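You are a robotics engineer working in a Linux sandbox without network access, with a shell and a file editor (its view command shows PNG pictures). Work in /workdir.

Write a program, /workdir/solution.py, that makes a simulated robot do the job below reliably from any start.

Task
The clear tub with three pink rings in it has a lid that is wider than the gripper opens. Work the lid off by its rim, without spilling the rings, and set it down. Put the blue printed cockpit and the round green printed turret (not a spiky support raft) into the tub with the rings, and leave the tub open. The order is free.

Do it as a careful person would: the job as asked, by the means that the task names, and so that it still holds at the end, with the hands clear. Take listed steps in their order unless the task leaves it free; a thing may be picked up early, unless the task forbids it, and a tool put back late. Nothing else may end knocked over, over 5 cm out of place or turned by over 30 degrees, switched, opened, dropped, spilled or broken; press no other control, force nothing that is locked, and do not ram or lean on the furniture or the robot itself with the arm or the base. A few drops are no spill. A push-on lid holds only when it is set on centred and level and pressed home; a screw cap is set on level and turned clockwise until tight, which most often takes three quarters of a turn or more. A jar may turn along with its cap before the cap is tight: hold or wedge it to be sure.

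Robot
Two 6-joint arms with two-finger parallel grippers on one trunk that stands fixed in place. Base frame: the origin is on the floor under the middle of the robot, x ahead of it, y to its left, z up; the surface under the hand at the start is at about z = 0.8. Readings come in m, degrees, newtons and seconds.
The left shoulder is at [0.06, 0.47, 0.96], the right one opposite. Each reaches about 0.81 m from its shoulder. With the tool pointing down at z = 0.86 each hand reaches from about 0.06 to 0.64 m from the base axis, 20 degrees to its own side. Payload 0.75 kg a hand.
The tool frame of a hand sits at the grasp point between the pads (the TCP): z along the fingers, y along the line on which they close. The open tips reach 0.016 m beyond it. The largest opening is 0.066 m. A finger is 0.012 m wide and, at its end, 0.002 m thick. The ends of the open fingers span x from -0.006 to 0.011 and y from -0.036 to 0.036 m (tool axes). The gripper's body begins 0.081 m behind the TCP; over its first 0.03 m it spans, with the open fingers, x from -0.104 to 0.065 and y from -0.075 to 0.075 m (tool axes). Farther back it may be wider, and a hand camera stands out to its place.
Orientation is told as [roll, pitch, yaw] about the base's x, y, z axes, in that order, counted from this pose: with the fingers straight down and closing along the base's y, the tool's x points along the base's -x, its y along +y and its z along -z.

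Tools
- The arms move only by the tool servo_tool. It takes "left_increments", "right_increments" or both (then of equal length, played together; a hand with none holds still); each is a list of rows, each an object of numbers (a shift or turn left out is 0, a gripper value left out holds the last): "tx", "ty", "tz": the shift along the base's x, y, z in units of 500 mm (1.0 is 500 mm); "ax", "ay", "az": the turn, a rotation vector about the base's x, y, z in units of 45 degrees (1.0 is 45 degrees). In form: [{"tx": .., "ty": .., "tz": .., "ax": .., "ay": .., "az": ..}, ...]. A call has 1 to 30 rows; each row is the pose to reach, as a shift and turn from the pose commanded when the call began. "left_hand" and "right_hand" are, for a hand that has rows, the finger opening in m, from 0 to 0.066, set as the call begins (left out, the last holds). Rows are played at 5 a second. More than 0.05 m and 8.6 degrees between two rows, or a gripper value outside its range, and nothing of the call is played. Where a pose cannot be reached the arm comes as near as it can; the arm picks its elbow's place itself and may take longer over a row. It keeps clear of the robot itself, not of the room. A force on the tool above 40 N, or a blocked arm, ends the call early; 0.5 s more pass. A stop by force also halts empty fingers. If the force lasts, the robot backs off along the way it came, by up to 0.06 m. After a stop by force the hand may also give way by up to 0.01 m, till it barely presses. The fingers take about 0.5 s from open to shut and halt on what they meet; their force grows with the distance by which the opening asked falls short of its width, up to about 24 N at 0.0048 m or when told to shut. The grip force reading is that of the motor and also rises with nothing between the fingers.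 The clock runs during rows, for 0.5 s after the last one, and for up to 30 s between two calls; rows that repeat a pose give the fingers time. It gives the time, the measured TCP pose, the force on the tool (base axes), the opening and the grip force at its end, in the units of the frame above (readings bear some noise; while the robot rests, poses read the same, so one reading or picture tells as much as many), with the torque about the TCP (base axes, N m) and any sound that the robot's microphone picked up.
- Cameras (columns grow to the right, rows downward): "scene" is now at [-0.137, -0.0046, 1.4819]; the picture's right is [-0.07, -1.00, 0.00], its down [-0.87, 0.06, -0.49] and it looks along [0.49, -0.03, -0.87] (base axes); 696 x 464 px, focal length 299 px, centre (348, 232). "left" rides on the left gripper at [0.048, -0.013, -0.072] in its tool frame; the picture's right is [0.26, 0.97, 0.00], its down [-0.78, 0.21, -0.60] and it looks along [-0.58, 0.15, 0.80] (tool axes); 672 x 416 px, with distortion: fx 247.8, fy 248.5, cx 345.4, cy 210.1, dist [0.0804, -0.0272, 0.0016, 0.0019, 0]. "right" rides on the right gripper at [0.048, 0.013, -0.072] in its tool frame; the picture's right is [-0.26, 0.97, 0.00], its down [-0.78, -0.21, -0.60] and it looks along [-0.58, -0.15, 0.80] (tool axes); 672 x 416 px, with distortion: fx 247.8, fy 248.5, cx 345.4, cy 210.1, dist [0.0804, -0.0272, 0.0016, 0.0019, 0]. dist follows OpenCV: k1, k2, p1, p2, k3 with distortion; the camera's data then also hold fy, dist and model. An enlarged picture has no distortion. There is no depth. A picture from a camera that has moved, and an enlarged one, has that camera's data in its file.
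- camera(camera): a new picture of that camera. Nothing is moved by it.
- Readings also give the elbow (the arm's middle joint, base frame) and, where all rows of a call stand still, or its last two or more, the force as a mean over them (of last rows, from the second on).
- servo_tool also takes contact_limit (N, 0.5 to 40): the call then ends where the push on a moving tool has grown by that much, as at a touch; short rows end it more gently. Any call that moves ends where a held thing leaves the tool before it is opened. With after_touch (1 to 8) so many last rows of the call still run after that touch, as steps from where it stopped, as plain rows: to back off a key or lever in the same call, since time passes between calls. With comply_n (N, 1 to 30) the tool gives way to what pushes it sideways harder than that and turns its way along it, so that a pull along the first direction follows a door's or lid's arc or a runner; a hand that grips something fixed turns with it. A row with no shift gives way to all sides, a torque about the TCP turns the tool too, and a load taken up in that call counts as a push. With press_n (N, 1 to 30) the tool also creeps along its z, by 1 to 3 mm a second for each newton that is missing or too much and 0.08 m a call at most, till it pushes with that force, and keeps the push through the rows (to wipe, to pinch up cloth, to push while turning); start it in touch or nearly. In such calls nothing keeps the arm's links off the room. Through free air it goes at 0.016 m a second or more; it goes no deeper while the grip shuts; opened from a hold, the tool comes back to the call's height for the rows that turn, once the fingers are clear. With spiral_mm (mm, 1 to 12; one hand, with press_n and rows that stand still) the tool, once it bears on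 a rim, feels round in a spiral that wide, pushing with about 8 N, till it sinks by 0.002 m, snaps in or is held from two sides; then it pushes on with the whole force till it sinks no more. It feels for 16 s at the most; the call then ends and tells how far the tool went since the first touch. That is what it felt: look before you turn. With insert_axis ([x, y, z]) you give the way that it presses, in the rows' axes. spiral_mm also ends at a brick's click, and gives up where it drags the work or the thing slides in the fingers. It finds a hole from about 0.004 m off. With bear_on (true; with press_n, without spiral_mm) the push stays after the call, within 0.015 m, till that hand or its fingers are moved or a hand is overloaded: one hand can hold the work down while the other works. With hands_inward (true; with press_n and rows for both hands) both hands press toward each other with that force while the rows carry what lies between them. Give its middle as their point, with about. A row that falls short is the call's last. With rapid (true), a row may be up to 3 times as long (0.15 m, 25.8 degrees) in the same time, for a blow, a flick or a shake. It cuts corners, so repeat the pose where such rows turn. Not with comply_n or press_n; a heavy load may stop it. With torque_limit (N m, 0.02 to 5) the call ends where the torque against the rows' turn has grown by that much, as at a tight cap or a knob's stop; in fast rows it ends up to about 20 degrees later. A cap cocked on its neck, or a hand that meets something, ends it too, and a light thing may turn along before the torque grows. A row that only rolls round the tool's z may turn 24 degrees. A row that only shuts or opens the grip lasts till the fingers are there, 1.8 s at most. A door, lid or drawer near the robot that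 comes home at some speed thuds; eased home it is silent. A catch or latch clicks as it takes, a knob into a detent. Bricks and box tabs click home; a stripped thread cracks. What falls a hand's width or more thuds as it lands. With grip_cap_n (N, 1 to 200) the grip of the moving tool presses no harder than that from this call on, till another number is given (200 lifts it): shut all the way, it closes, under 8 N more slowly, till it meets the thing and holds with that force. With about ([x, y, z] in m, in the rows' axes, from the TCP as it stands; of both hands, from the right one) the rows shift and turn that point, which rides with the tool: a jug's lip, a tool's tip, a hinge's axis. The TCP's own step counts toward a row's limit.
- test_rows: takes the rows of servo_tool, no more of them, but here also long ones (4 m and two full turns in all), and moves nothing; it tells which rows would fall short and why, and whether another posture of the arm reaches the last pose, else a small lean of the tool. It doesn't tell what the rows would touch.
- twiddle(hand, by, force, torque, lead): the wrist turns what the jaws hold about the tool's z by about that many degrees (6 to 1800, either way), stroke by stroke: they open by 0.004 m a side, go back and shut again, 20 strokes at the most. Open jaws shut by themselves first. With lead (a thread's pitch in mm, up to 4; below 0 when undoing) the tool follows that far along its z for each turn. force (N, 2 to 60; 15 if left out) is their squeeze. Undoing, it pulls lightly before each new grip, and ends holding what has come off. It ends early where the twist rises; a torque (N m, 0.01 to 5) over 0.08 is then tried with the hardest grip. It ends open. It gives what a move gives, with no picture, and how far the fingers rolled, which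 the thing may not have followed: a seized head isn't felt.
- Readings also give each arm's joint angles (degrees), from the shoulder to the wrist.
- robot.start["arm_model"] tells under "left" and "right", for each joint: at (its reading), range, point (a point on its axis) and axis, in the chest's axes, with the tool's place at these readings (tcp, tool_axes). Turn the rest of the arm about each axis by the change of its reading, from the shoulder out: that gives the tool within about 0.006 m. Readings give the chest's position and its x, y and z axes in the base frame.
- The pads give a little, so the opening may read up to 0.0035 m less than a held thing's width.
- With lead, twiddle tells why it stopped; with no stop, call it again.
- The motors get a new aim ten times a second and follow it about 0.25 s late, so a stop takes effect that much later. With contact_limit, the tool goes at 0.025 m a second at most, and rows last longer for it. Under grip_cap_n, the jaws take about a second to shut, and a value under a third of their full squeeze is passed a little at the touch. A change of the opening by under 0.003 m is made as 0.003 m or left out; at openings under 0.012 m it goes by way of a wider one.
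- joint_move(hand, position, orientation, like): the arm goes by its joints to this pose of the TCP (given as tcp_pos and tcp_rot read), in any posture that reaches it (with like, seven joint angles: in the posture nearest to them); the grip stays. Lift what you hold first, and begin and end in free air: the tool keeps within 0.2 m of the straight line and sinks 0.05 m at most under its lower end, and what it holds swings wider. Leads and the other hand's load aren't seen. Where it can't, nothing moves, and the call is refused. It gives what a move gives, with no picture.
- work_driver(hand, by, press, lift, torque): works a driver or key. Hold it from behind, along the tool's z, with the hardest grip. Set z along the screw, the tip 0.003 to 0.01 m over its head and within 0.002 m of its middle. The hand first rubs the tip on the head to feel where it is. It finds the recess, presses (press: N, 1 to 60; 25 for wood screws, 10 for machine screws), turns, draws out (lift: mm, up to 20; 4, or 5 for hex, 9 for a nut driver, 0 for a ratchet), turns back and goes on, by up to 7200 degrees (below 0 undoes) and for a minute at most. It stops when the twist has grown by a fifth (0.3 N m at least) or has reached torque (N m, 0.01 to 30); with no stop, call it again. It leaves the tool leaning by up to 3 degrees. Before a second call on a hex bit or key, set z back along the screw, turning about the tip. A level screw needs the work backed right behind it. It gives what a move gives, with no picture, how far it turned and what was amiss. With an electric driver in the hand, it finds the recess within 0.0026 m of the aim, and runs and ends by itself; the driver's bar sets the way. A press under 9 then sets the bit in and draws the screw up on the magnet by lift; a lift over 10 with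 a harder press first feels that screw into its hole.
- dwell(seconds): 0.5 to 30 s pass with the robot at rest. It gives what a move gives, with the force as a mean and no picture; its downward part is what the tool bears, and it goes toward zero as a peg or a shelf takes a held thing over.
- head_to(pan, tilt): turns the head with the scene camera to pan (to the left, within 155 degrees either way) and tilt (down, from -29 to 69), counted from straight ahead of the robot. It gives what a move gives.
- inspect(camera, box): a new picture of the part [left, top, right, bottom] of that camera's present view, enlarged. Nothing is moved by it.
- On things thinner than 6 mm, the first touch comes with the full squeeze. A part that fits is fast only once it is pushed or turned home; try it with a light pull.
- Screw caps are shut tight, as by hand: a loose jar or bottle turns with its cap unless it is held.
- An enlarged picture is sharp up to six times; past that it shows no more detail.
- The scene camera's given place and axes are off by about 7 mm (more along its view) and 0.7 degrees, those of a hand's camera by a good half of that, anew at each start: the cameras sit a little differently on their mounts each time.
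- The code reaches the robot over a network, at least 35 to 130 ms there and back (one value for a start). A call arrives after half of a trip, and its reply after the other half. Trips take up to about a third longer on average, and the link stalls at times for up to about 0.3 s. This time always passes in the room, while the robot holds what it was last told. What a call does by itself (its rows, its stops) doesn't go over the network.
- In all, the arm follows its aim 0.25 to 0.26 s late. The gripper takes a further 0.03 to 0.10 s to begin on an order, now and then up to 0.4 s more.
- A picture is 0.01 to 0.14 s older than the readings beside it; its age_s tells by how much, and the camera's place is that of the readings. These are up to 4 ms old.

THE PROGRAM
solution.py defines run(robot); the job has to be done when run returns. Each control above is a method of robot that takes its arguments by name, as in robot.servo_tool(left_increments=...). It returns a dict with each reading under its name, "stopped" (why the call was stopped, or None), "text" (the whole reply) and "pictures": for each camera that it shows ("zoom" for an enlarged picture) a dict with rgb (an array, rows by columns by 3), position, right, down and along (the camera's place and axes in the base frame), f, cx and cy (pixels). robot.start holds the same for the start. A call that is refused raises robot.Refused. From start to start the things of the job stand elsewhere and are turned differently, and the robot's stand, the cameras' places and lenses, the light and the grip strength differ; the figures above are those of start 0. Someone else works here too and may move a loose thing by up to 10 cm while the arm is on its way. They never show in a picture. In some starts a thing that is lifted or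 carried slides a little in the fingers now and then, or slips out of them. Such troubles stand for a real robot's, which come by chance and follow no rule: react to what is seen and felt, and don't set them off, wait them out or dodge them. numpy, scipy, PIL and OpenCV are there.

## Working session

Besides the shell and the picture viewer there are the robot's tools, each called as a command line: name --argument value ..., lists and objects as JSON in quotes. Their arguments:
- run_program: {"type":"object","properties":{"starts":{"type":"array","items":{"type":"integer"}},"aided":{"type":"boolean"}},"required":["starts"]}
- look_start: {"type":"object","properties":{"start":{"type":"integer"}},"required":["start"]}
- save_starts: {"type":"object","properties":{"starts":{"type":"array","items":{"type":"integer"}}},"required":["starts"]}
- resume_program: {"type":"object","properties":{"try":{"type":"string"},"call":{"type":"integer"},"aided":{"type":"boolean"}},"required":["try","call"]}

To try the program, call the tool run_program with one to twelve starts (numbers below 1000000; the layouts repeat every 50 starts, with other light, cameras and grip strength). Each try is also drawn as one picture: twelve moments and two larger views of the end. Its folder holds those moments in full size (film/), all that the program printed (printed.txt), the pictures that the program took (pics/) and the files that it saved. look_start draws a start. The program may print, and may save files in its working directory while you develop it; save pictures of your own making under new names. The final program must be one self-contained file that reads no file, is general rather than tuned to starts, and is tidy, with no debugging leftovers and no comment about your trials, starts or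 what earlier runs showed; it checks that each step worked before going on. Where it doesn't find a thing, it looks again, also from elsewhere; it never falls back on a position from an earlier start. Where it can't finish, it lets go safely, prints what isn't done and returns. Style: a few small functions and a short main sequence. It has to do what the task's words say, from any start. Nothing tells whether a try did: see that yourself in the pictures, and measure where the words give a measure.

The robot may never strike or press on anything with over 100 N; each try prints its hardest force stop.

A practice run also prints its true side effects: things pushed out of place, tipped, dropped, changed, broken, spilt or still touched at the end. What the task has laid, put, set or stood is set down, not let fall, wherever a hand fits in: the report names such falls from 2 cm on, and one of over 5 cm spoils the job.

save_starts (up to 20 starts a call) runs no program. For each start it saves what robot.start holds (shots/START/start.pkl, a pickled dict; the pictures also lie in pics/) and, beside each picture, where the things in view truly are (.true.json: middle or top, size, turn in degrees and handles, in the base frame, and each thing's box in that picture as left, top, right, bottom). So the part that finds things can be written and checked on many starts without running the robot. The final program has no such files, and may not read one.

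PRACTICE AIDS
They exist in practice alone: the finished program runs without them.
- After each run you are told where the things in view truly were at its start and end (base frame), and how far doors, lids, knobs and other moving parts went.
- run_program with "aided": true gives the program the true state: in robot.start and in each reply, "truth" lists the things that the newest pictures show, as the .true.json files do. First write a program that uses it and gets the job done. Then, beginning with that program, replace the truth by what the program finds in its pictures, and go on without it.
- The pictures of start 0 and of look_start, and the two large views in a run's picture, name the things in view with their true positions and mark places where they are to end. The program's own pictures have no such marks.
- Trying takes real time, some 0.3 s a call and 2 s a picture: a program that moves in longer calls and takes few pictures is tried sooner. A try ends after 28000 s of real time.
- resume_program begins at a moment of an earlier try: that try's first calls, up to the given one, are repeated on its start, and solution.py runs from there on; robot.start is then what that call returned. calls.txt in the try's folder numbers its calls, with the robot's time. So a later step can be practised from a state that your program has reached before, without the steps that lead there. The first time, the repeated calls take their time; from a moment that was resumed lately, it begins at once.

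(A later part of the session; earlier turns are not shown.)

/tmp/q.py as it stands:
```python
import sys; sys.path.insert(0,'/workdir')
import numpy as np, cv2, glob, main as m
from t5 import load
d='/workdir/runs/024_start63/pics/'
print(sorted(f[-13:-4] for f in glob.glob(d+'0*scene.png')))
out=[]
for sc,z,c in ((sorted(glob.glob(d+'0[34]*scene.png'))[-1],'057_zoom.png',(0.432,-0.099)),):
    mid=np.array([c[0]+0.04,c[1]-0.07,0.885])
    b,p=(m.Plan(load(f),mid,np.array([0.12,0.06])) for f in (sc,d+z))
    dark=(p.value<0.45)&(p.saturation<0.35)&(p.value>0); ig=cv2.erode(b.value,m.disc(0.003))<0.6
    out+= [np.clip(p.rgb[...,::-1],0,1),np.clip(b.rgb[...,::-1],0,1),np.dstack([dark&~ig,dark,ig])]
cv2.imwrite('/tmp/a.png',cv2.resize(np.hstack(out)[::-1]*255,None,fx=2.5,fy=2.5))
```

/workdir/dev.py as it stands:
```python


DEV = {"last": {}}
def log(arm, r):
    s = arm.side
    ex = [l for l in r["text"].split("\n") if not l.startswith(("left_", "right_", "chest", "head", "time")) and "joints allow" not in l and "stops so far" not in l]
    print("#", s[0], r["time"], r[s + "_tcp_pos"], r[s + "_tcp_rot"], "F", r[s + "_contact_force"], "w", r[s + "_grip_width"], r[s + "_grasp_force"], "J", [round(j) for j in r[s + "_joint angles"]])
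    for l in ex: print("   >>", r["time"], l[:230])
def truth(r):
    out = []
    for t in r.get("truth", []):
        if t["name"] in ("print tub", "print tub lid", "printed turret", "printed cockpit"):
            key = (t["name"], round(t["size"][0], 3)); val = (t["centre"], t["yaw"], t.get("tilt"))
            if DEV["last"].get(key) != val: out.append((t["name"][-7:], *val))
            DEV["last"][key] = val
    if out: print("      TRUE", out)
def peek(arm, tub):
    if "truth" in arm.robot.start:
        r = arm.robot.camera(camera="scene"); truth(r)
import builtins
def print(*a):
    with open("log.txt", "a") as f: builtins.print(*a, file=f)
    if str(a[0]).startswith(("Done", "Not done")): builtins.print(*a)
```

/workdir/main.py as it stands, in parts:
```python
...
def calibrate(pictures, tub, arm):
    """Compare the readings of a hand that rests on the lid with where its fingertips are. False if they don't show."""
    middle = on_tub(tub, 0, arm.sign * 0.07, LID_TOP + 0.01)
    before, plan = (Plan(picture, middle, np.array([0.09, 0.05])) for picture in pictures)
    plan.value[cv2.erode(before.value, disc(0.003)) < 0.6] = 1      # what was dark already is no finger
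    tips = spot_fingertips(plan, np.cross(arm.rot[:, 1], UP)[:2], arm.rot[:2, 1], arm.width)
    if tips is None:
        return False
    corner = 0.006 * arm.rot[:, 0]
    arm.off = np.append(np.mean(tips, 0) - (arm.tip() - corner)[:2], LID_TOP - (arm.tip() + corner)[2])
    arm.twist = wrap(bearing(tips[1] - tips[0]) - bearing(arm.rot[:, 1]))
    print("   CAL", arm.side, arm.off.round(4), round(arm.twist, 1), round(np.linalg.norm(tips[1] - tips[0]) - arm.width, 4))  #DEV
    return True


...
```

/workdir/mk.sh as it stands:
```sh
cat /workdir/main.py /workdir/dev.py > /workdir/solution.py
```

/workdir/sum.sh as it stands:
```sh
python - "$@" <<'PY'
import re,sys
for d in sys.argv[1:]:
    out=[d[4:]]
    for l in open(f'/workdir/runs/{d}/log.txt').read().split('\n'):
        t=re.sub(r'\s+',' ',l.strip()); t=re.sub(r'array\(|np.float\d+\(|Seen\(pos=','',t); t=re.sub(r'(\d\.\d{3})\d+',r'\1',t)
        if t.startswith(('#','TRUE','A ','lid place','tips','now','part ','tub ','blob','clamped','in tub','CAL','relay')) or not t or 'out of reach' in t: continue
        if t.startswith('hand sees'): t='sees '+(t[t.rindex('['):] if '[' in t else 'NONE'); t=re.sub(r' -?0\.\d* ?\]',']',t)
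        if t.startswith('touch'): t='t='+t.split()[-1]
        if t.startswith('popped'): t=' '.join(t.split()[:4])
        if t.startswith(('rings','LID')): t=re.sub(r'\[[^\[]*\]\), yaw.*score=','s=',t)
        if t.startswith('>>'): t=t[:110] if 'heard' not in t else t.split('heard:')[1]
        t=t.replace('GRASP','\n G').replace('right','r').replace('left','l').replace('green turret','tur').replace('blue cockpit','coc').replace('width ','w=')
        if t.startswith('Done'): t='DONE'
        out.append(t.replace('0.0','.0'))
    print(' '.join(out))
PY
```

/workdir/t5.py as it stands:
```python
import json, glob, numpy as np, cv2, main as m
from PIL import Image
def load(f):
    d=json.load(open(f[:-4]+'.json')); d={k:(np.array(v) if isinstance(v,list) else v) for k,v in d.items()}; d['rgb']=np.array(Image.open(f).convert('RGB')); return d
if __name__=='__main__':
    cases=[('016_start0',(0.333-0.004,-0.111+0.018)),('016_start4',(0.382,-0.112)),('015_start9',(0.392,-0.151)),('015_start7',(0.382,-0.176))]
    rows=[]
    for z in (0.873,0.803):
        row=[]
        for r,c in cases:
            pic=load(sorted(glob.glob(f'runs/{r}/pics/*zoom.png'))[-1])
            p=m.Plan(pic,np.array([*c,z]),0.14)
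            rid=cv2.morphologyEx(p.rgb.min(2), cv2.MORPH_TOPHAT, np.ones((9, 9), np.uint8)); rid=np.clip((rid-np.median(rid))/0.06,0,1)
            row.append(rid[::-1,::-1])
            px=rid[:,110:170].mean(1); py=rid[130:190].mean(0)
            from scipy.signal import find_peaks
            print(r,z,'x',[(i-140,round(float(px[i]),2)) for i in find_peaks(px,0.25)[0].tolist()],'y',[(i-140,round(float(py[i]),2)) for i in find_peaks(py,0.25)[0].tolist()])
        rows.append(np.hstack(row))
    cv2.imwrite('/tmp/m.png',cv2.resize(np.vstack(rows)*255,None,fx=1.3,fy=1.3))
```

```bash
cd /workdir && sed -i 's/plan.value\[cv2.erode(before.value, disc(0.003)) < 0.6\] = 1 /plan.value[cv2.erode(before.value, disc(0.005)) < 0.7] = 1 /' main.py && grep -n "was dark already" main.py && sed -i 's/m.disc(0.003))<0.6/m.disc(0.005))<0.7/' /tmp/q.py && python /tmp/q.py && head -50 runs/024_start63/calls.txt | cut -c1-150
```

```text
438:    plan.value[cv2.erode(before.value, disc(0.005)) < 0.7] = 1      # what was dark already is no finger
['000_scene', '002_scene', '005_scene', '040_scene']
1 1.2 s head_to
2 1.3 s camera
3 4.1 s servo_tool
4 6.2 s servo_tool
5 6.3 s camera
6 6.6 s inspect
7 11.5 s servo_tool
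8 12.4 s servo_tool
9 15.8 s servo_tool
10 16.8 s servo_tool
11 16.8 s inspect
12 18.3 s servo_tool
13 19.1 s servo_tool
14 22.6 s servo_tool
15 23.4 s servo_tool
16 24.1 s servo_tool
17 27.7 s servo_tool
18 27.8 s inspect
19 27.8 s inspect
20 29.3 s servo_tool
21 30.4 s servo_tool
22 31.4 s servo_tool
23 32.4 s servo_tool
24 33.5 s servo_tool
25 34.5 s servo_tool
26 34.5 s inspect
27 36.7 s servo_tool
28 37.7 s servo_tool
29 41.2 s servo_tool
30 42.6 s servo_tool
31 43.4 s servo_tool
32 46.7 s servo_tool
33 46.8 s camera
34 47.0 s inspect
35 51.8 s servo_tool
36 52.8 s servo_tool
37 56.1 s servo_tool
38 57.1 s servo_tool
39 57.1 s inspect
40 58.5 s servo_tool
41 59.3 s servo_tool
42 62.8 s servo_tool
43 63.6 s servo_tool
44 64.3 s servo_tool
45 67.9 s servo_tool
46 68.0 s inspect
47 68.0 s inspect
48 69.6 s servo_tool
49 71.0 s servo_tool
50 71.9 s servo_tool[ WARN:0@0.422] global loadsave.cpp:1063 imwrite_ Unsupported depth image for selected encoder is fallbacked to CV_8U.
```

View /tmp/a.png

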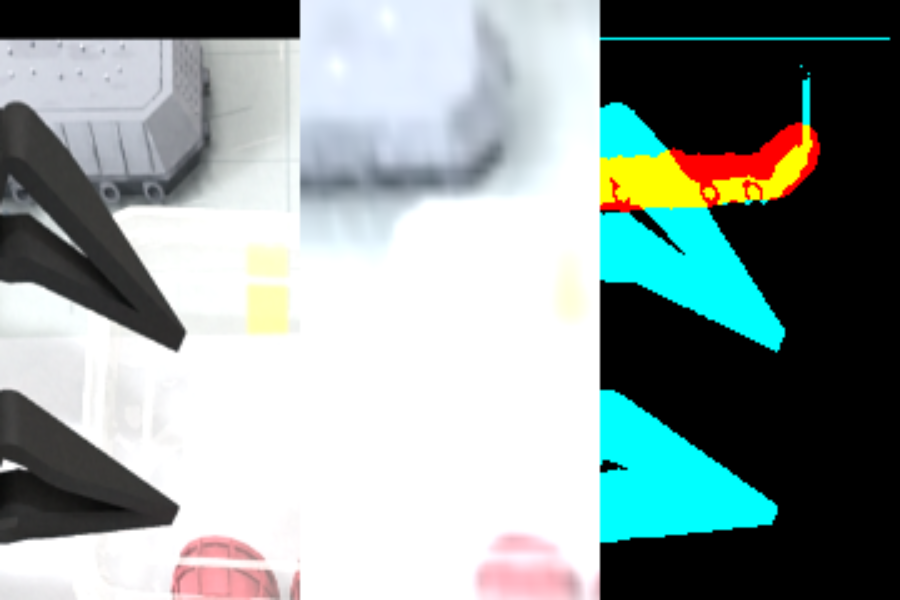

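```bash
cd /workdir && ./mk.sh && python -c "import solution" && cp main.py main_026.py
```

```text
(no output)
```

run_program --starts '[63,58,13,8,10,3,0,14]' --aided true

```text
start 63: the program ran to its end; ended at 284 s after 265 calls; force stops 0; side effects: none; picture: runs/026_start63/film.png
truly, at the start (base frame, m): print tub middle [0.43, -0.1, 0.836], turned -90.0 degrees; printed cockpit middle [0.546, 0.071, 0.812], turned 169.0 degrees; printed turret middle [0.603, 0.046, 0.814], turned 112.0 degrees; print tub lid middle [0.43, -0.1, 0.87], turned -90.0 degrees; printed collar middle [0.394, -0.049, 0.825], turned -91.0 degrees; printed collar middle [0.393, -0.153, 0.825], turned -91.0 degrees; printed collar middle [0.393, -0.101, 0.825], turned -91.0 degrees; support raft middle [0.585, 0.205, 0.81], turned -110.0 degrees; support raft middle [0.585, -0.325, 0.812], turned -50.0 degrees; cockpit print middle [0.69, 0.07, 0.918], turned -90.0 degrees; turret print middle [0.69, 0.132, 0.921], turned -90.0 degrees
truly, at the end (base frame, m): print tub middle [0.428, -0.1, 0.836], turned -91.0 degrees; printed cockpit middle [0.451, -0.13, 0.815], turned 96.0 degrees; printed turret middle [0.447, -0.078, 0.817], turned 82.0 degrees; print tub lid middle [0.427, -0.328, 0.805], turned -90.0 degrees; printed collar middle [0.389, -0.155, 0.825], turned -92.0 degrees; masking tape middle [0.59, -0.475, 0.809], turned -90.0 degrees; support raft middle [0.585, -0.325, 0.812], turned -50.0 degrees; sponge middle [0.61, -0.56, 0.816]
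truly, parts that move: kitchen scale tare button slides from 0 (shut) to 2 (open) mm: -0 at the start, -0 to -0 on the way, -0 at the end; stirrer knob turns from 0 (shut) to 180 (open) degrees: 0 at the start, 0 to 0 on the way, 0 at the end
Done: the lid is off and set down, and the cockpit and the turret are in the tub.

start 58: the program ran to its end; ended at 225 s after 208 calls; force stops 0; side effects: none; picture: runs/026_start58/film.png
truly, at the start (base frame, m): print tub middle [0.38, -0.2, 0.836], turned -90.0 degrees; printed cockpit middle [0.352, 0.168, 0.812], turned -38.0 degrees; printed turret middle [0.562, 0.015, 0.814], turned -23.0 degrees; print tub lid middle [0.38, -0.2, 0.87], turned -90.0 degrees; printed collar middle [0.343, -0.253, 0.825], turned -91.0 degrees; printed collar middle [0.343, -0.201, 0.825], turned -91.0 degrees; support raft middle [0.535, -0.425, 0.812], turned -50.0 degrees; printed hull middle [0.6, -0.33, 0.815], turned -90.0 degrees; printed collar middle [0.344, -0.149, 0.825], turned -91.0 degrees; plastic scraper middle [0.598, -0.16, 0.803], turned -15.0 degrees; support raft middle [0.535, 0.105, 0.81], turned -110.0 degrees; beaker middle [0.64, -0.5, 0.845], turned -90.0 degrees; masking tape middle [0.54, -0.575, 0.809], turned -90.0 degrees; turret print middle [0.64, 0.032, 0.921], turned -90.0 degrees; sanding block middle [0.704, -0.22, 0.815], turned -90.0 degrees; cockpit print middle [0.64, -0.03, 0.918], turned -90.0 degrees
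truly, at the end (base frame, m): print tub middle [0.379, -0.197, 0.836], turned -91.0 degrees; printed cockpit middle [0.404, -0.232, 0.815], turned 94.0 degrees; printed turret middle [0.414, -0.188, 0.817], turned -69.0 degrees; print tub lid middle [0.387, -0.427, 0.805], turned -93.0 degrees; printed collar middle [0.341, -0.25, 0.825], turned -92.0 degrees; support raft middle [0.535, -0.425, 0.812], turned -50.0 degrees; printed collar middle [0.342, -0.198, 0.825], turned -92.0 degrees; masking tape middle [0.54, -0.575, 0.809], turned -90.0 degrees; printed collar middle [0.344, -0.146, 0.825], turned -92.0 degrees; printed collar middle [0.57, 0.56, 0.813], turned -50.0 degrees; beaker middle [0.64, -0.5, 0.845], turned -90.0 degrees; printed hull middle [0.6, -0.33, 0.815], turned -90.0 degrees; sponge middle [0.56, -0.66, 0.816]
truly, parts that move: kitchen scale tare button slides from 0 (shut) to 2 (open) mm: -0 at the start, -0 to -0 on the way, -0 at the end; stirrer knob turns from 0 (shut) to 180 (open) degrees: 0 at the start, 0 to 0 on the way, 0 at the end
Done: the lid is off and set down, and the cockpit and the turret are in the tub.

start 13: the program ran to its end; ended at 327 s after 314 calls; force stops 0; side effects: none; picture: runs/026_start13/film.png
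truly, at the start (base frame, m): print tub middle [0.43, -0.1, 0.836], turned -90.0 degrees; printed cockpit middle [0.546, 0.071, 0.812], turned 169.0 degrees; printed turret middle [0.603, 0.046, 0.814], turned 112.0 degrees; print tub lid middle [0.43, -0.1, 0.87], turned -90.0 degrees; printed collar middle [0.393, -0.153, 0.825], turned -91.0 degrees; printed collar middle [0.393, -0.101, 0.825], turned -91.0 degrees; printed collar middle [0.394, -0.049, 0.825], turned -91.0 degrees; support raft middle [0.585, -0.325, 0.812], turned -50.0 degrees; printed hull middle [0.65, -0.23, 0.815], turned -90.0 degrees; support raft middle [0.585, 0.205, 0.81], turned -110.0 degrees; plastic scraper middle [0.648, -0.059, 0.803], turned -15.0 degrees; cockpit print middle [0.69, 0.07, 0.918], turned -90.0 degrees; turret print middle [0.69, 0.132, 0.921], turned -90.0 degrees
truly, at the end (base frame, m): print tub middle [0.438, -0.098, 0.836], turned -88.0 degrees; printed cockpit middle [0.465, -0.127, 0.815], turned 99.0 degrees; printed turret middle [0.458, -0.078, 0.817], turned 77.0 degrees; print tub lid middle [0.449, -0.331, 0.805], turned -87.0 degrees; masking tape middle [0.59, -0.475, 0.809], turned -90.0 degrees; printed collar middle [0.403, -0.153, 0.825], turned -89.0 degrees; support raft middle [0.585, -0.325, 0.812], turned -50.0 degrees; sponge middle [0.61, -0.56, 0.816]
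truly, parts that move: kitchen scale tare button slides from 0 (shut) to 2 (open) mm: -0 at the start, -0 to -0 on the way, -0 at the end; stirrer knob turns from 0 (shut) to 180 (open) degrees: 0 at the start, 0 to 0 on the way, 0 at the end
Done: the lid is off and set down, and the cockpit and the turret are in the tub.

start 8: the program ran to its end; ended at 244 s after 215 calls; force stops 0; side effects: none; picture: runs/026_start8/film.png
truly, at the start (base frame, m): print tub middle [0.38, -0.2, 0.836], turned -90.0 degrees; printed cockpit middle [0.352, 0.168, 0.812], turned -38.0 degrees; printed turret middle [0.562, 0.015, 0.814], turned -23.0 degrees; print tub lid middle [0.38, -0.2, 0.87], turned -90.0 degrees; printed collar middle [0.343, -0.253, 0.825], turned -91.0 degrees; printed collar middle [0.343, -0.201, 0.825], turned -91.0 degrees; printed collar middle [0.344, -0.149, 0.825], turned -91.0 degrees; support raft middle [0.535, 0.105, 0.81], turned -110.0 degrees; printed hull middle [0.6, -0.33, 0.815], turned -90.0 degrees; support raft middle [0.535, -0.425, 0.812], turned -50.0 degrees; turret print middle [0.64, 0.032, 0.921], turned -90.0 degrees; plastic scraper middle [0.598, -0.16, 0.803], turned -15.0 degrees; cockpit print middle [0.64, -0.03, 0.918], turned -90.0 degrees; loaded build plate middle [0.64, 0.0, 0.856], turned -90.0 degrees; printed cockpit middle [0.62, 0.21, 0.814], turned -70.0 degrees; sanding block middle [0.704, -0.22, 0.815], turned -90.0 degrees
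truly, at the end (base frame, m): print tub middle [0.383, -0.198, 0.836], turned -89.0 degrees; printed cockpit middle [0.404, -0.233, 0.815], turned 96.0 degrees; printed turret middle [0.42, -0.186, 0.817], turned -71.0 degrees; print tub lid middle [0.394, -0.428, 0.805], turned -90.0 degrees; printed collar middle [0.346, -0.252, 0.825], turned -90.0 degrees; support raft middle [0.535, -0.425, 0.812], turned -50.0 degrees; printed collar middle [0.346, -0.2, 0.825], turned -90.0 degrees; masking tape middle [0.54, -0.575, 0.809], turned -90.0 degrees; printed collar middle [0.347, -0.147, 0.825], turned -90.0 degrees; printed collar middle [0.57, 0.56, 0.813], turned -50.0 degrees; beaker middle [0.64, -0.5, 0.845], turned -90.0 degrees; printed hull middle [0.6, -0.33, 0.815], turned -90.0 degrees; sponge middle [0.56, -0.66, 0.816]
truly, parts that move: kitchen scale tare button slides from 0 (shut) to 2 (open) mm: -0 at the start, -0 to -0 on the way, -0 at the end; stirrer knob turns from 0 (shut) to 180 (open) degrees: 0 at the start, 0 to 0 on the way, 0 at the end
Done: the lid is off and set down, and the cockpit and the turret are in the tub.

start 10: the program ran to its end; ended at 235 s after 211 calls; force stops 0; side effects: none; picture: runs/026_start10/film.png
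truly, at the start (base frame, m): print tub middle [0.43, -0.2, 0.836], turned -90.0 degrees; printed cockpit middle [0.336, 0.071, 0.812], turned -162.0 degrees; printed turret middle [0.557, -0.052, 0.814], turned -82.0 degrees; printed collar middle [0.394, -0.149, 0.825], turned -91.0 degrees; print tub lid middle [0.43, -0.2, 0.87], turned -90.0 degrees; printed collar middle [0.393, -0.201, 0.825], turned -91.0 degrees; printed collar middle [0.393, -0.253, 0.825], turned -91.0 degrees; support raft middle [0.585, 0.105, 0.81], turned -110.0 degrees; turret print middle [0.69, 0.032, 0.921], turned -90.0 degrees; cockpit print middle [0.69, -0.03, 0.918], turned -90.0 degrees; loaded build plate middle [0.69, 0.0, 0.856], turned -90.0 degrees
truly, at the end (base frame, m): print tub middle [0.429, -0.202, 0.836], turned -91.0 degrees; printed cockpit middle [0.452, -0.227, 0.815], turned -92.0 degrees; printed turret middle [0.454, -0.173, 0.817], turned -124.0 degrees; print tub lid middle [0.426, -0.435, 0.805], turned -92.0 degrees; printed collar middle [0.39, -0.255, 0.825], turned -92.0 degrees; printed collar middle [0.392, -0.202, 0.825], turned -92.0 degrees; support raft middle [0.585, -0.425, 0.812], turned -50.0 degrees; printed collar middle [0.394, -0.15, 0.825], turned -92.0 degrees; masking tape middle [0.59, -0.575, 0.809], turned -90.0 degrees
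truly, parts that move: kitchen scale tare button slides from 0 (shut) to 2 (open) mm: -0 at the start, -0 to -0 on the way, -0 at the end; stirrer knob turns from 0 (shut) to 180 (open) degrees: 0 at the start, 0 to 0 on the way, 0 at the end
Done: the lid is off and set down, and the cockpit and the turret are in the tub.

start 3: the program ran to its end; ended at 253 s after 238 calls; force stops 0; side effects: none; picture: runs/026_start3/film.png
truly, at the start (base frame, m): print tub middle [0.33, -0.1, 0.836], turned -90.0 degrees; printed cockpit middle [0.245, 0.162, 0.812], turned -73.0 degrees; printed turret middle [0.466, 0.134, 0.814], turned 128.0 degrees; print tub lid middle [0.33, -0.1, 0.87], turned -90.0 degrees; printed collar middle [0.293, -0.153, 0.825], turned -91.0 degrees; printed collar middle [0.293, -0.101, 0.825], turned -91.0 degrees; printed collar middle [0.294, -0.049, 0.825], turned -91.0 degrees; support raft middle [0.485, -0.325, 0.812], turned -50.0 degrees; printed hull middle [0.55, -0.23, 0.815], turned -90.0 degrees; plastic scraper middle [0.548, -0.059, 0.803], turned -15.0 degrees; cockpit print middle [0.59, 0.07, 0.918], turned -90.0 degrees; turret print middle [0.59, 0.132, 0.921], turned -90.0 degrees; support raft middle [0.485, 0.205, 0.81], turned -110.0 degrees; loaded build plate middle [0.59, 0.1, 0.856], turned -90.0 degrees; sanding block middle [0.654, -0.12, 0.815], turned -90.0 degrees; beaker middle [0.59, -0.4, 0.845], turned -90.0 degrees
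truly, at the end (base frame, m): print tub middle [0.331, -0.104, 0.836], turned -90.0 degrees; printed cockpit middle [0.352, -0.141, 0.815], turned -94.0 degrees; printed turret middle [0.35, -0.084, 0.817], turned -109.0 degrees; print tub lid middle [0.332, -0.332, 0.805], turned -90.0 degrees; masking tape middle [0.49, -0.475, 0.809], turned -90.0 degrees; support raft middle [0.485, -0.325, 0.812], turned -50.0 degrees; sponge middle [0.51, -0.56, 0.816]; printed collar middle [0.293, -0.157, 0.825], turned -91.0 degrees; beaker middle [0.59, -0.4, 0.845], turned -90.0 degrees; steel parts tray middle [0.57, 0.35, 0.81], turned -88.0 degrees; support raft middle [0.485, 0.205, 0.81], turned -110.0 degrees; printed cockpit middle [0.57, 0.31, 0.814], turned -70.0 degrees; printed collar middle [0.52, 0.66, 0.813], turned -50.0 degrees; support raft middle [0.61, 0.5, 0.808], turned -25.0 degrees; printed collar middle [0.294, -0.105, 0.825], turned -91.0 degrees; stirring bar middle [0.61, -0.53, 0.805], turned -70.0 degrees
truly, parts that move: kitchen scale tare button slides from 0 (shut) to 2 (open) mm: -0 at the start, -0 to -0 on the way, -0 at the end; stirrer knob turns from 0 (shut) to 180 (open) degrees: 0 at the start, 0 to 0 on the way, 0 at the end
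Done: the lid is off and set down, and the cockpit and the turret are in the tub.

start 0: the program ran to its end; ended at 279 s after 254 calls; force stops 0; side effects: none; picture: runs/026_start0/film.png
truly, at the start (base frame, m): print tub middle [0.33, -0.1, 0.836], turned -90.0 degrees; printed cockpit middle [0.375, 0.044, 0.812], turned -170.0 degrees; printed turret middle [0.401, 0.211, 0.814], turned -140.0 degrees; print tub lid middle [0.33, -0.1, 0.87], turned -90.0 degrees; printed collar middle [0.293, -0.101, 0.825], turned -91.0 degrees; printed collar middle [0.293, -0.153, 0.825], turned -91.0 degrees; printed collar middle [0.294, -0.049, 0.825], turned -91.0 degrees; cockpit print middle [0.59, 0.07, 0.918], turned -90.0 degrees; turret print middle [0.59, 0.132, 0.921], turned -90.0 degrees; support raft middle [0.485, 0.205, 0.81], turned -110.0 degrees; loaded build plate middle [0.59, 0.1, 0.856], turned -90.0 degrees; support raft middle [0.485, -0.325, 0.812], turned -50.0 degrees; plastic scraper middle [0.548, -0.06, 0.803], turned -15.0 degrees; printed hull middle [0.55, -0.23, 0.815], turned -90.0 degrees; printed cockpit middle [0.57, 0.31, 0.814], turned -70.0 degrees
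truly, at the end (base frame, m): print tub middle [0.335, -0.1, 0.836], turned -91.0 degrees; printed cockpit middle [0.354, -0.08, 0.815], turned -85.0 degrees; printed turret middle [0.355, -0.134, 0.817], turned -111.0 degrees; print tub lid middle [0.331, -0.335, 0.805], turned -89.0 degrees; masking tape middle [0.49, -0.475, 0.809], turned -90.0 degrees; support raft middle [0.485, -0.325, 0.812], turned -50.0 degrees; sponge middle [0.51, -0.56, 0.816]; beaker middle [0.59, -0.4, 0.845], turned -90.0 degrees; printed collar middle [0.297, -0.153, 0.825], turned -92.0 degrees; steel parts tray middle [0.57, 0.35, 0.81], turned -88.0 degrees; printed collar middle [0.52, 0.66, 0.813], turned -50.0 degrees; printed cockpit middle [0.57, 0.31, 0.814], turned -70.0 degrees; support raft middle [0.485, 0.205, 0.81], turned -110.0 degrees; support raft middle [0.61, 0.5, 0.808], turned -25.0 degrees; stirring bar middle [0.61, -0.53, 0.805], turned -70.0 degrees; printed collar middle [0.298, -0.101, 0.825], turned -92.0 degrees
truly, parts that move: kitchen scale tare button slides from 0 (shut) to 2 (open) mm: -0 at the start, -0 to -0 on the way, -0 at the end; stirrer knob turns from 0 (shut) to 180 (open) degrees: 0 at the start, 0 to 0 on the way, 0 at the end
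Done: the lid is off and set down, and the cockpit and the turret are in the tub.

start 14: the program ran to its end; ended at 253 s after 233 calls; force stops 0; side effects: none; picture: runs/026_start14/film.png
truly, at the start (base frame, m): print tub middle [0.33, -0.15, 0.836], turned -90.0 degrees; printed cockpit middle [0.224, 0.191, 0.812], turned -75.0 degrees; printed turret middle [0.447, -0.026, 0.814], turned -137.0 degrees; print tub lid middle [0.33, -0.15, 0.87], turned -90.0 degrees; printed collar middle [0.293, -0.151, 0.825], turned -91.0 degrees; printed collar middle [0.293, -0.203, 0.825], turned -91.0 degrees; printed collar middle [0.294, -0.099, 0.825], turned -91.0 degrees; support raft middle [0.485, 0.155, 0.81], turned -110.0 degrees; cockpit print middle [0.59, 0.02, 0.918], turned -90.0 degrees; turret print middle [0.59, 0.082, 0.921], turned -90.0 degrees; plastic scraper middle [0.548, -0.109, 0.803], turned -15.0 degrees; loaded build plate middle [0.59, 0.05, 0.856], turned -90.0 degrees; printed hull middle [0.55, -0.28, 0.815], turned -90.0 degrees; support raft middle [0.485, -0.375, 0.812], turned -50.0 degrees; sanding block middle [0.654, -0.17, 0.815], turned -90.0 degrees; printed cockpit middle [0.57, 0.26, 0.814], turned -70.0 degrees
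truly, at the end (base frame, m): print tub middle [0.33, -0.149, 0.836], turned -90.0 degrees; printed cockpit middle [0.357, -0.131, 0.815], turned 96.0 degrees; printed turret middle [0.341, -0.178, 0.817], turned 146.0 degrees; print tub lid middle [0.336, -0.382, 0.805], turned -89.0 degrees; support raft middle [0.485, -0.375, 0.812], turned -50.0 degrees; masking tape middle [0.49, -0.525, 0.809], turned -90.0 degrees; printed collar middle [0.292, -0.204, 0.825], turned -91.0 degrees; sponge middle [0.51, -0.61, 0.816]; beaker middle [0.59, -0.45, 0.845], turned -90.0 degrees; printed collar middle [0.52, 0.61, 0.813], turned -50.0 degrees; printed collar middle [0.293, -0.152, 0.825], turned -91.0 degrees; printed hull middle [0.55, -0.28, 0.815], turned -90.0 degrees; steel parts tray middle [0.57, 0.3, 0.81], turned -88.0 degrees; support raft middle [0.61, 0.45, 0.808], turned -25.0 degrees; printed collar middle [0.294, -0.1, 0.825], turned -91.0 degrees; printed cockpit middle [0.57, 0.26, 0.814], turned -70.0 degrees
truly, parts that move: kitchen scale tare button slides from 0 (shut) to 2 (open) mm: -0 at the start, -0 to -0 on the way, -0 at the end; stirrer knob turns from 0 (shut) to 180 (open) degrees: 0 at the start, 0 to 0 on the way, 0 at the end
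Done: the lid is off and set down, and the cockpit and the turret are in the tub.
```

```bash
cd /workdir && ./sum.sh $(ls runs | grep ^026); grep -h CAL runs/026*/log.txt; grep -h "put " runs/026*/log.txt | tr '\n' ' '
```

```text
start0  pop popped True toe 4.5 rings [-.003 .008] LID 0.386 [.001 .03 0. ] 1.5 
 G l tur .019 [0.393 0.23 ] 0 -21 head [0. 0.] sees [ .005 -.033] sees [-.004 .004] t=.002 miss -.002 .004 w=.035 put l .002 
 G r tur -.003 [0.286 .087] 4 -67 head None sees [ .003 -.022] sees [.002 .001] t=.003 miss .000 .002 w=.036 over tub 0.32 [0. 0.] .0 put r .007 
 G l coc .009 [0.368 .065] 12 -81 head [ 0. -0.] sees [ .004 -.033] sees [-.003 .007] t=.002 miss -.001 .001 w=.031 put l .005 
 G r coc -.000 [0.286 .083] 4 -71 head None sees [ .003 -.020] sees [.002 .000] t=.003 miss -.003 .003 w=.031 over tub 0.32 [-.001 .001] .0 put r .008 DONE
start10  pop popped True toe 4.5 rings [-.003 .008] LID 0.371 [.001 .025 0. ] -1.5 
 G r coc -.007 [0.329 .076] 20 -73 head [-0. -0.] sees [ .007 -.012] sees [-.000 .001] t=-.002 miss -.008 -.001 t=-.002 miss .000 .000 w=.031 over tub 0.26 [0. .001] .0 put r .012 
 G r tur -.015 [ 0.549 -.046] 20 41 head [-0. -0.] sees [ .004 -.013] sees [-.000 .000] t=.006 miss -.001 .002 w=.031 
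 G r tur -.014 [ 0.55 -.046] 20 41 head [-0. -0.] sees [ .003 -.013] sees [.000 .001] t=.005 miss -.002 .002 w=.033 over tub 0.26 [-.003 -.005] -0.5 put r .013 DONE
start13  pop popped True toe 4.5  snap  pop popped True toe 1.5 rings [-.005 .004] LID 0.325 [.005 .026 0. ] 2.5 
 G l coc -.020 [0.557 .07 ] 24 68 head [ 0. -0.] sees [-.012 .003] sees [-.002 -.003] t=-.002 miss -.006 -.004 t=-.001 miss .003 .003 t=-.002 miss .001 .005 w=.029 put l .018 
 G r coc -.000 [0.348 .03 ] 0 -49 head [ 0. -0.] sees [-.023 .015] sees [ .002 -.006] t=.006 miss .006 -.001 t=.005 miss .001 -.003 w=.030 over tub 0.33 [0. .001] .0 put r .010 
 G l tur -.025 [0.617 .045] 44 -37 head [-0. -0.] sees [-.025 .001] sees [-.001 -.004] t=.000 miss .016 -.002 t=.0 miss -.000 .002 w=.034 put l .014 
 G r tur -.004 [0.326 .047] 8 3 head [-0. 0.] sees [-.028 .010] sees [ .004 -.006] t=.002 miss .009 -.005 t=.003 miss -.002 -.001 w=.035 over tub 0.35 [0. 0.] .0 put r .019 DONE
start14  pop popped True toe 4.5 rings [-.002 .009] LID 0.313 [.003 .026 0. ] .0 
 G r tur -.003 [ 0.434 -.034] 8 79 head [-0. -0.] sees [.007 .014] sees [ .002 -.002] t=.005 miss -.005 -.000 t=.005 miss -.004 .002 w=.035 over tub 0.32 [-.001 .001] .0 put r .006 
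 G l coc -.001 [0.21 0.189] 16 13 head [ 0. -0.] sees [.014 .005] sees [-.000 -.001] t=.001 miss -.006 -.002 t=.003 miss -.003 .009 t=.004 miss -.002 .005 w=.030 put l .015 
 G r coc .011 [0.283 .006] 8 117 head None sees [.004 .006] sees [ .003 -.001] t=.003 miss -.008 -.000 t=.004 miss -.006 .003 t=.003 miss -.002 .003 w=.030 over tub 0.32 [0. 0.] .0 put r .012 DONE
start3  pop popped True toe 4.5 rings [-.003 .008] LID 0.359 [0. .027 0. ] -0.5 
 G l coc .016 [0.253 0.178] 4 17 head [-0. -0.] sees [-.009 -.018] sees [-.002 -.000] t=.000 miss -.002 .0 w=.030 put l .002 
 G r coc .005 [0.28 .084] 4 -69 head [ 0. -0.] sees [-.011 -.015] sees [-.001 .001] t=.000 miss -.001 .004 w=.030 over tub 0.26 [0. 0.] -0.5 put r .012 
 G l tur .010 [0.481 0.151] 8 -127 head [ 0. -0.] sees [-.010 -.015] sees [-.001 .000] t=.000 miss -.000 .000 w=.035 put l .004 
 G r tur .003 [0.274 .086] 4 -66 head [0. 0.] sees [-.010 -.015] sees [-.000 -.000] t=.000 miss -.000 .003 w=.035 over tub 0.28 [-.002 0. ] 1.5 put r .004 DONE
start58  pop popped True toe 4.5 rings [-.004 .012] LID 0.358 [.012 .029 0. ] -2.5 
 G l coc .019 [0.352 0.16 ] 0 -127 head [-0. -0.] sees [.004 .001] sees [-.001 .001] t=.002 miss -.000 -.003 w=.031 put l .004 
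 G r coc .016 [ 0.313 -.025] 0 -63 head [-0. 0.] sees [-.015 .016] sees [ .006 -.004] t=.006 miss .001 .003 w=.030 over tub 0.23 [0. 0.] .0 put r .008 
 G r tur -.033 [0.566 .005] 44 43 head None sees [ .004 -.010] sees [.008 .004] t=.007 miss .001 .001 w=.034 over tub 0.24 [0. 0.] .0 put r .020 DONE
start63  pop popped True toe 4.5 rings [-.004 .009] LID 0.324 [-.002 .031 0. ] -1.0 
 G l coc -.016 [0.537 .07 ] 16 71 head [-0. -0.] sees [.010 .001] sees [-.001 -.002] t=-.002 miss -.004 -.002 t=-.002 miss .001 .001 w=.029 put l .011 
 G r coc .001 [0.339 .037] 4 -54 head [ 0. -0.] sees [-.000 .009] sees [ .000 -.001] t=.006 miss .000 .002 w=.031 over tub 0.33 [ .002 -.003] .0 put r .008 
 G l tur -.024 [0.595 .045] 40 -38 head [-.001 -0. ] sees [0. .000] sees [-.001 -.000] t=-.000 miss .010 -.003 t=-.000 miss -.001 .000 w=.034 put l .011 
 G r tur -.003 [0.318 .045] 8 -12 head [-0. 0.] sees [-.008 .009] sees [ .003 -.003] t=.001 miss .007 -.001 t=.000 miss -.000 -.002 w=.036 over tub 0.35 [0. 0.] .0 put r .007 DONE
start8  pop popped True toe 4.5 rings [-.003 .007] LID 0.427 [.012 .03 0. ] 0.5 
 G l coc .019 [0.345 0.166] 0 -124 head [ 0. -0.] sees [ .01 -.005] sees [-.001 .001] t=.001 miss -.000 -.003 w=.031 put l .003 
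 G r coc .016 [ 0.307 -.027] 0 -65 head [-.001 .002] sees [-.01 .006] sees [ .004 -.002] t=.006 miss .000 .004 w=.031 over tub 0.26 [0. 0.] 0.5 put r .010 
 G r tur -.033 [0.557 .012] 44 44 head None sees [ .014 -.015] sees [.008 .004] t=.008 miss -.002 .002 w=.035 over tub 0.25 [.001 .001] .0 put r .019 DONE
   CAL left [-0.0209  0.0162 -0.0092] -6.2 0.0039
   CAL right [-0.0132  0.0157 -0.0118] 3.2 0.0042
   CAL left [-0.0056  0.0128  0.0006] -1.6 0.0037
   CAL right [-0.0043  0.0002 -0.0036] -2.6 0.0032
   CAL left [0.0206 0.0073 0.007 ] 4.9 0.0004
   CAL right [-0.0157  0.0043 -0.0202] 8.5 0.0066
   CAL left [-0.0151 -0.0039 -0.0037] -0.8 0.0046
   CAL right [-0.0339 -0.0072 -0.0113] 3.5 0.0012
   CAL left [ 0.0129  0.0166 -0.0033] -0.8 0.0047
   CAL right [-0.001   0.0068 -0.01  ] 1.0 0.0014
   CAL left [ 0.0056  0.0002 -0.0049] -1.3 0.003
   CAL right [-0.0284 -0.0067 -0.0203] 7.4 0.0019
   CAL left [0.0023 0.0082 0.007 ] 4.7 -0.0006
   CAL right [-0.0356  0.0083 -0.0189] 8.8 0.0044
   CAL left [-0.0005  0.0078 -0.0047] -0.9 0.0023
   CAL right [-0.0321  0.0007 -0.0203] 7.8 0.0019
   put left 0.0025    put right 0.0078    put left 0.0057    put right 0.0088    put right 0.0127    put right 0.0139    put left 0.0182    put right 0.0109    put left 0.0141    put right 0.0197    put right 0.0066    put left 0.0151    put right 0.0121    put left 0.0024    put right 0.0121    put left 0.0046    put right 0.0041    put left 0.0043    put right 0.0088    put right 0.0207    put left 0.0111    put right 0.0084    put left 0.0119    put right 0.0075    put left 0.0035    put right 0.0103    put right 0.019 
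```

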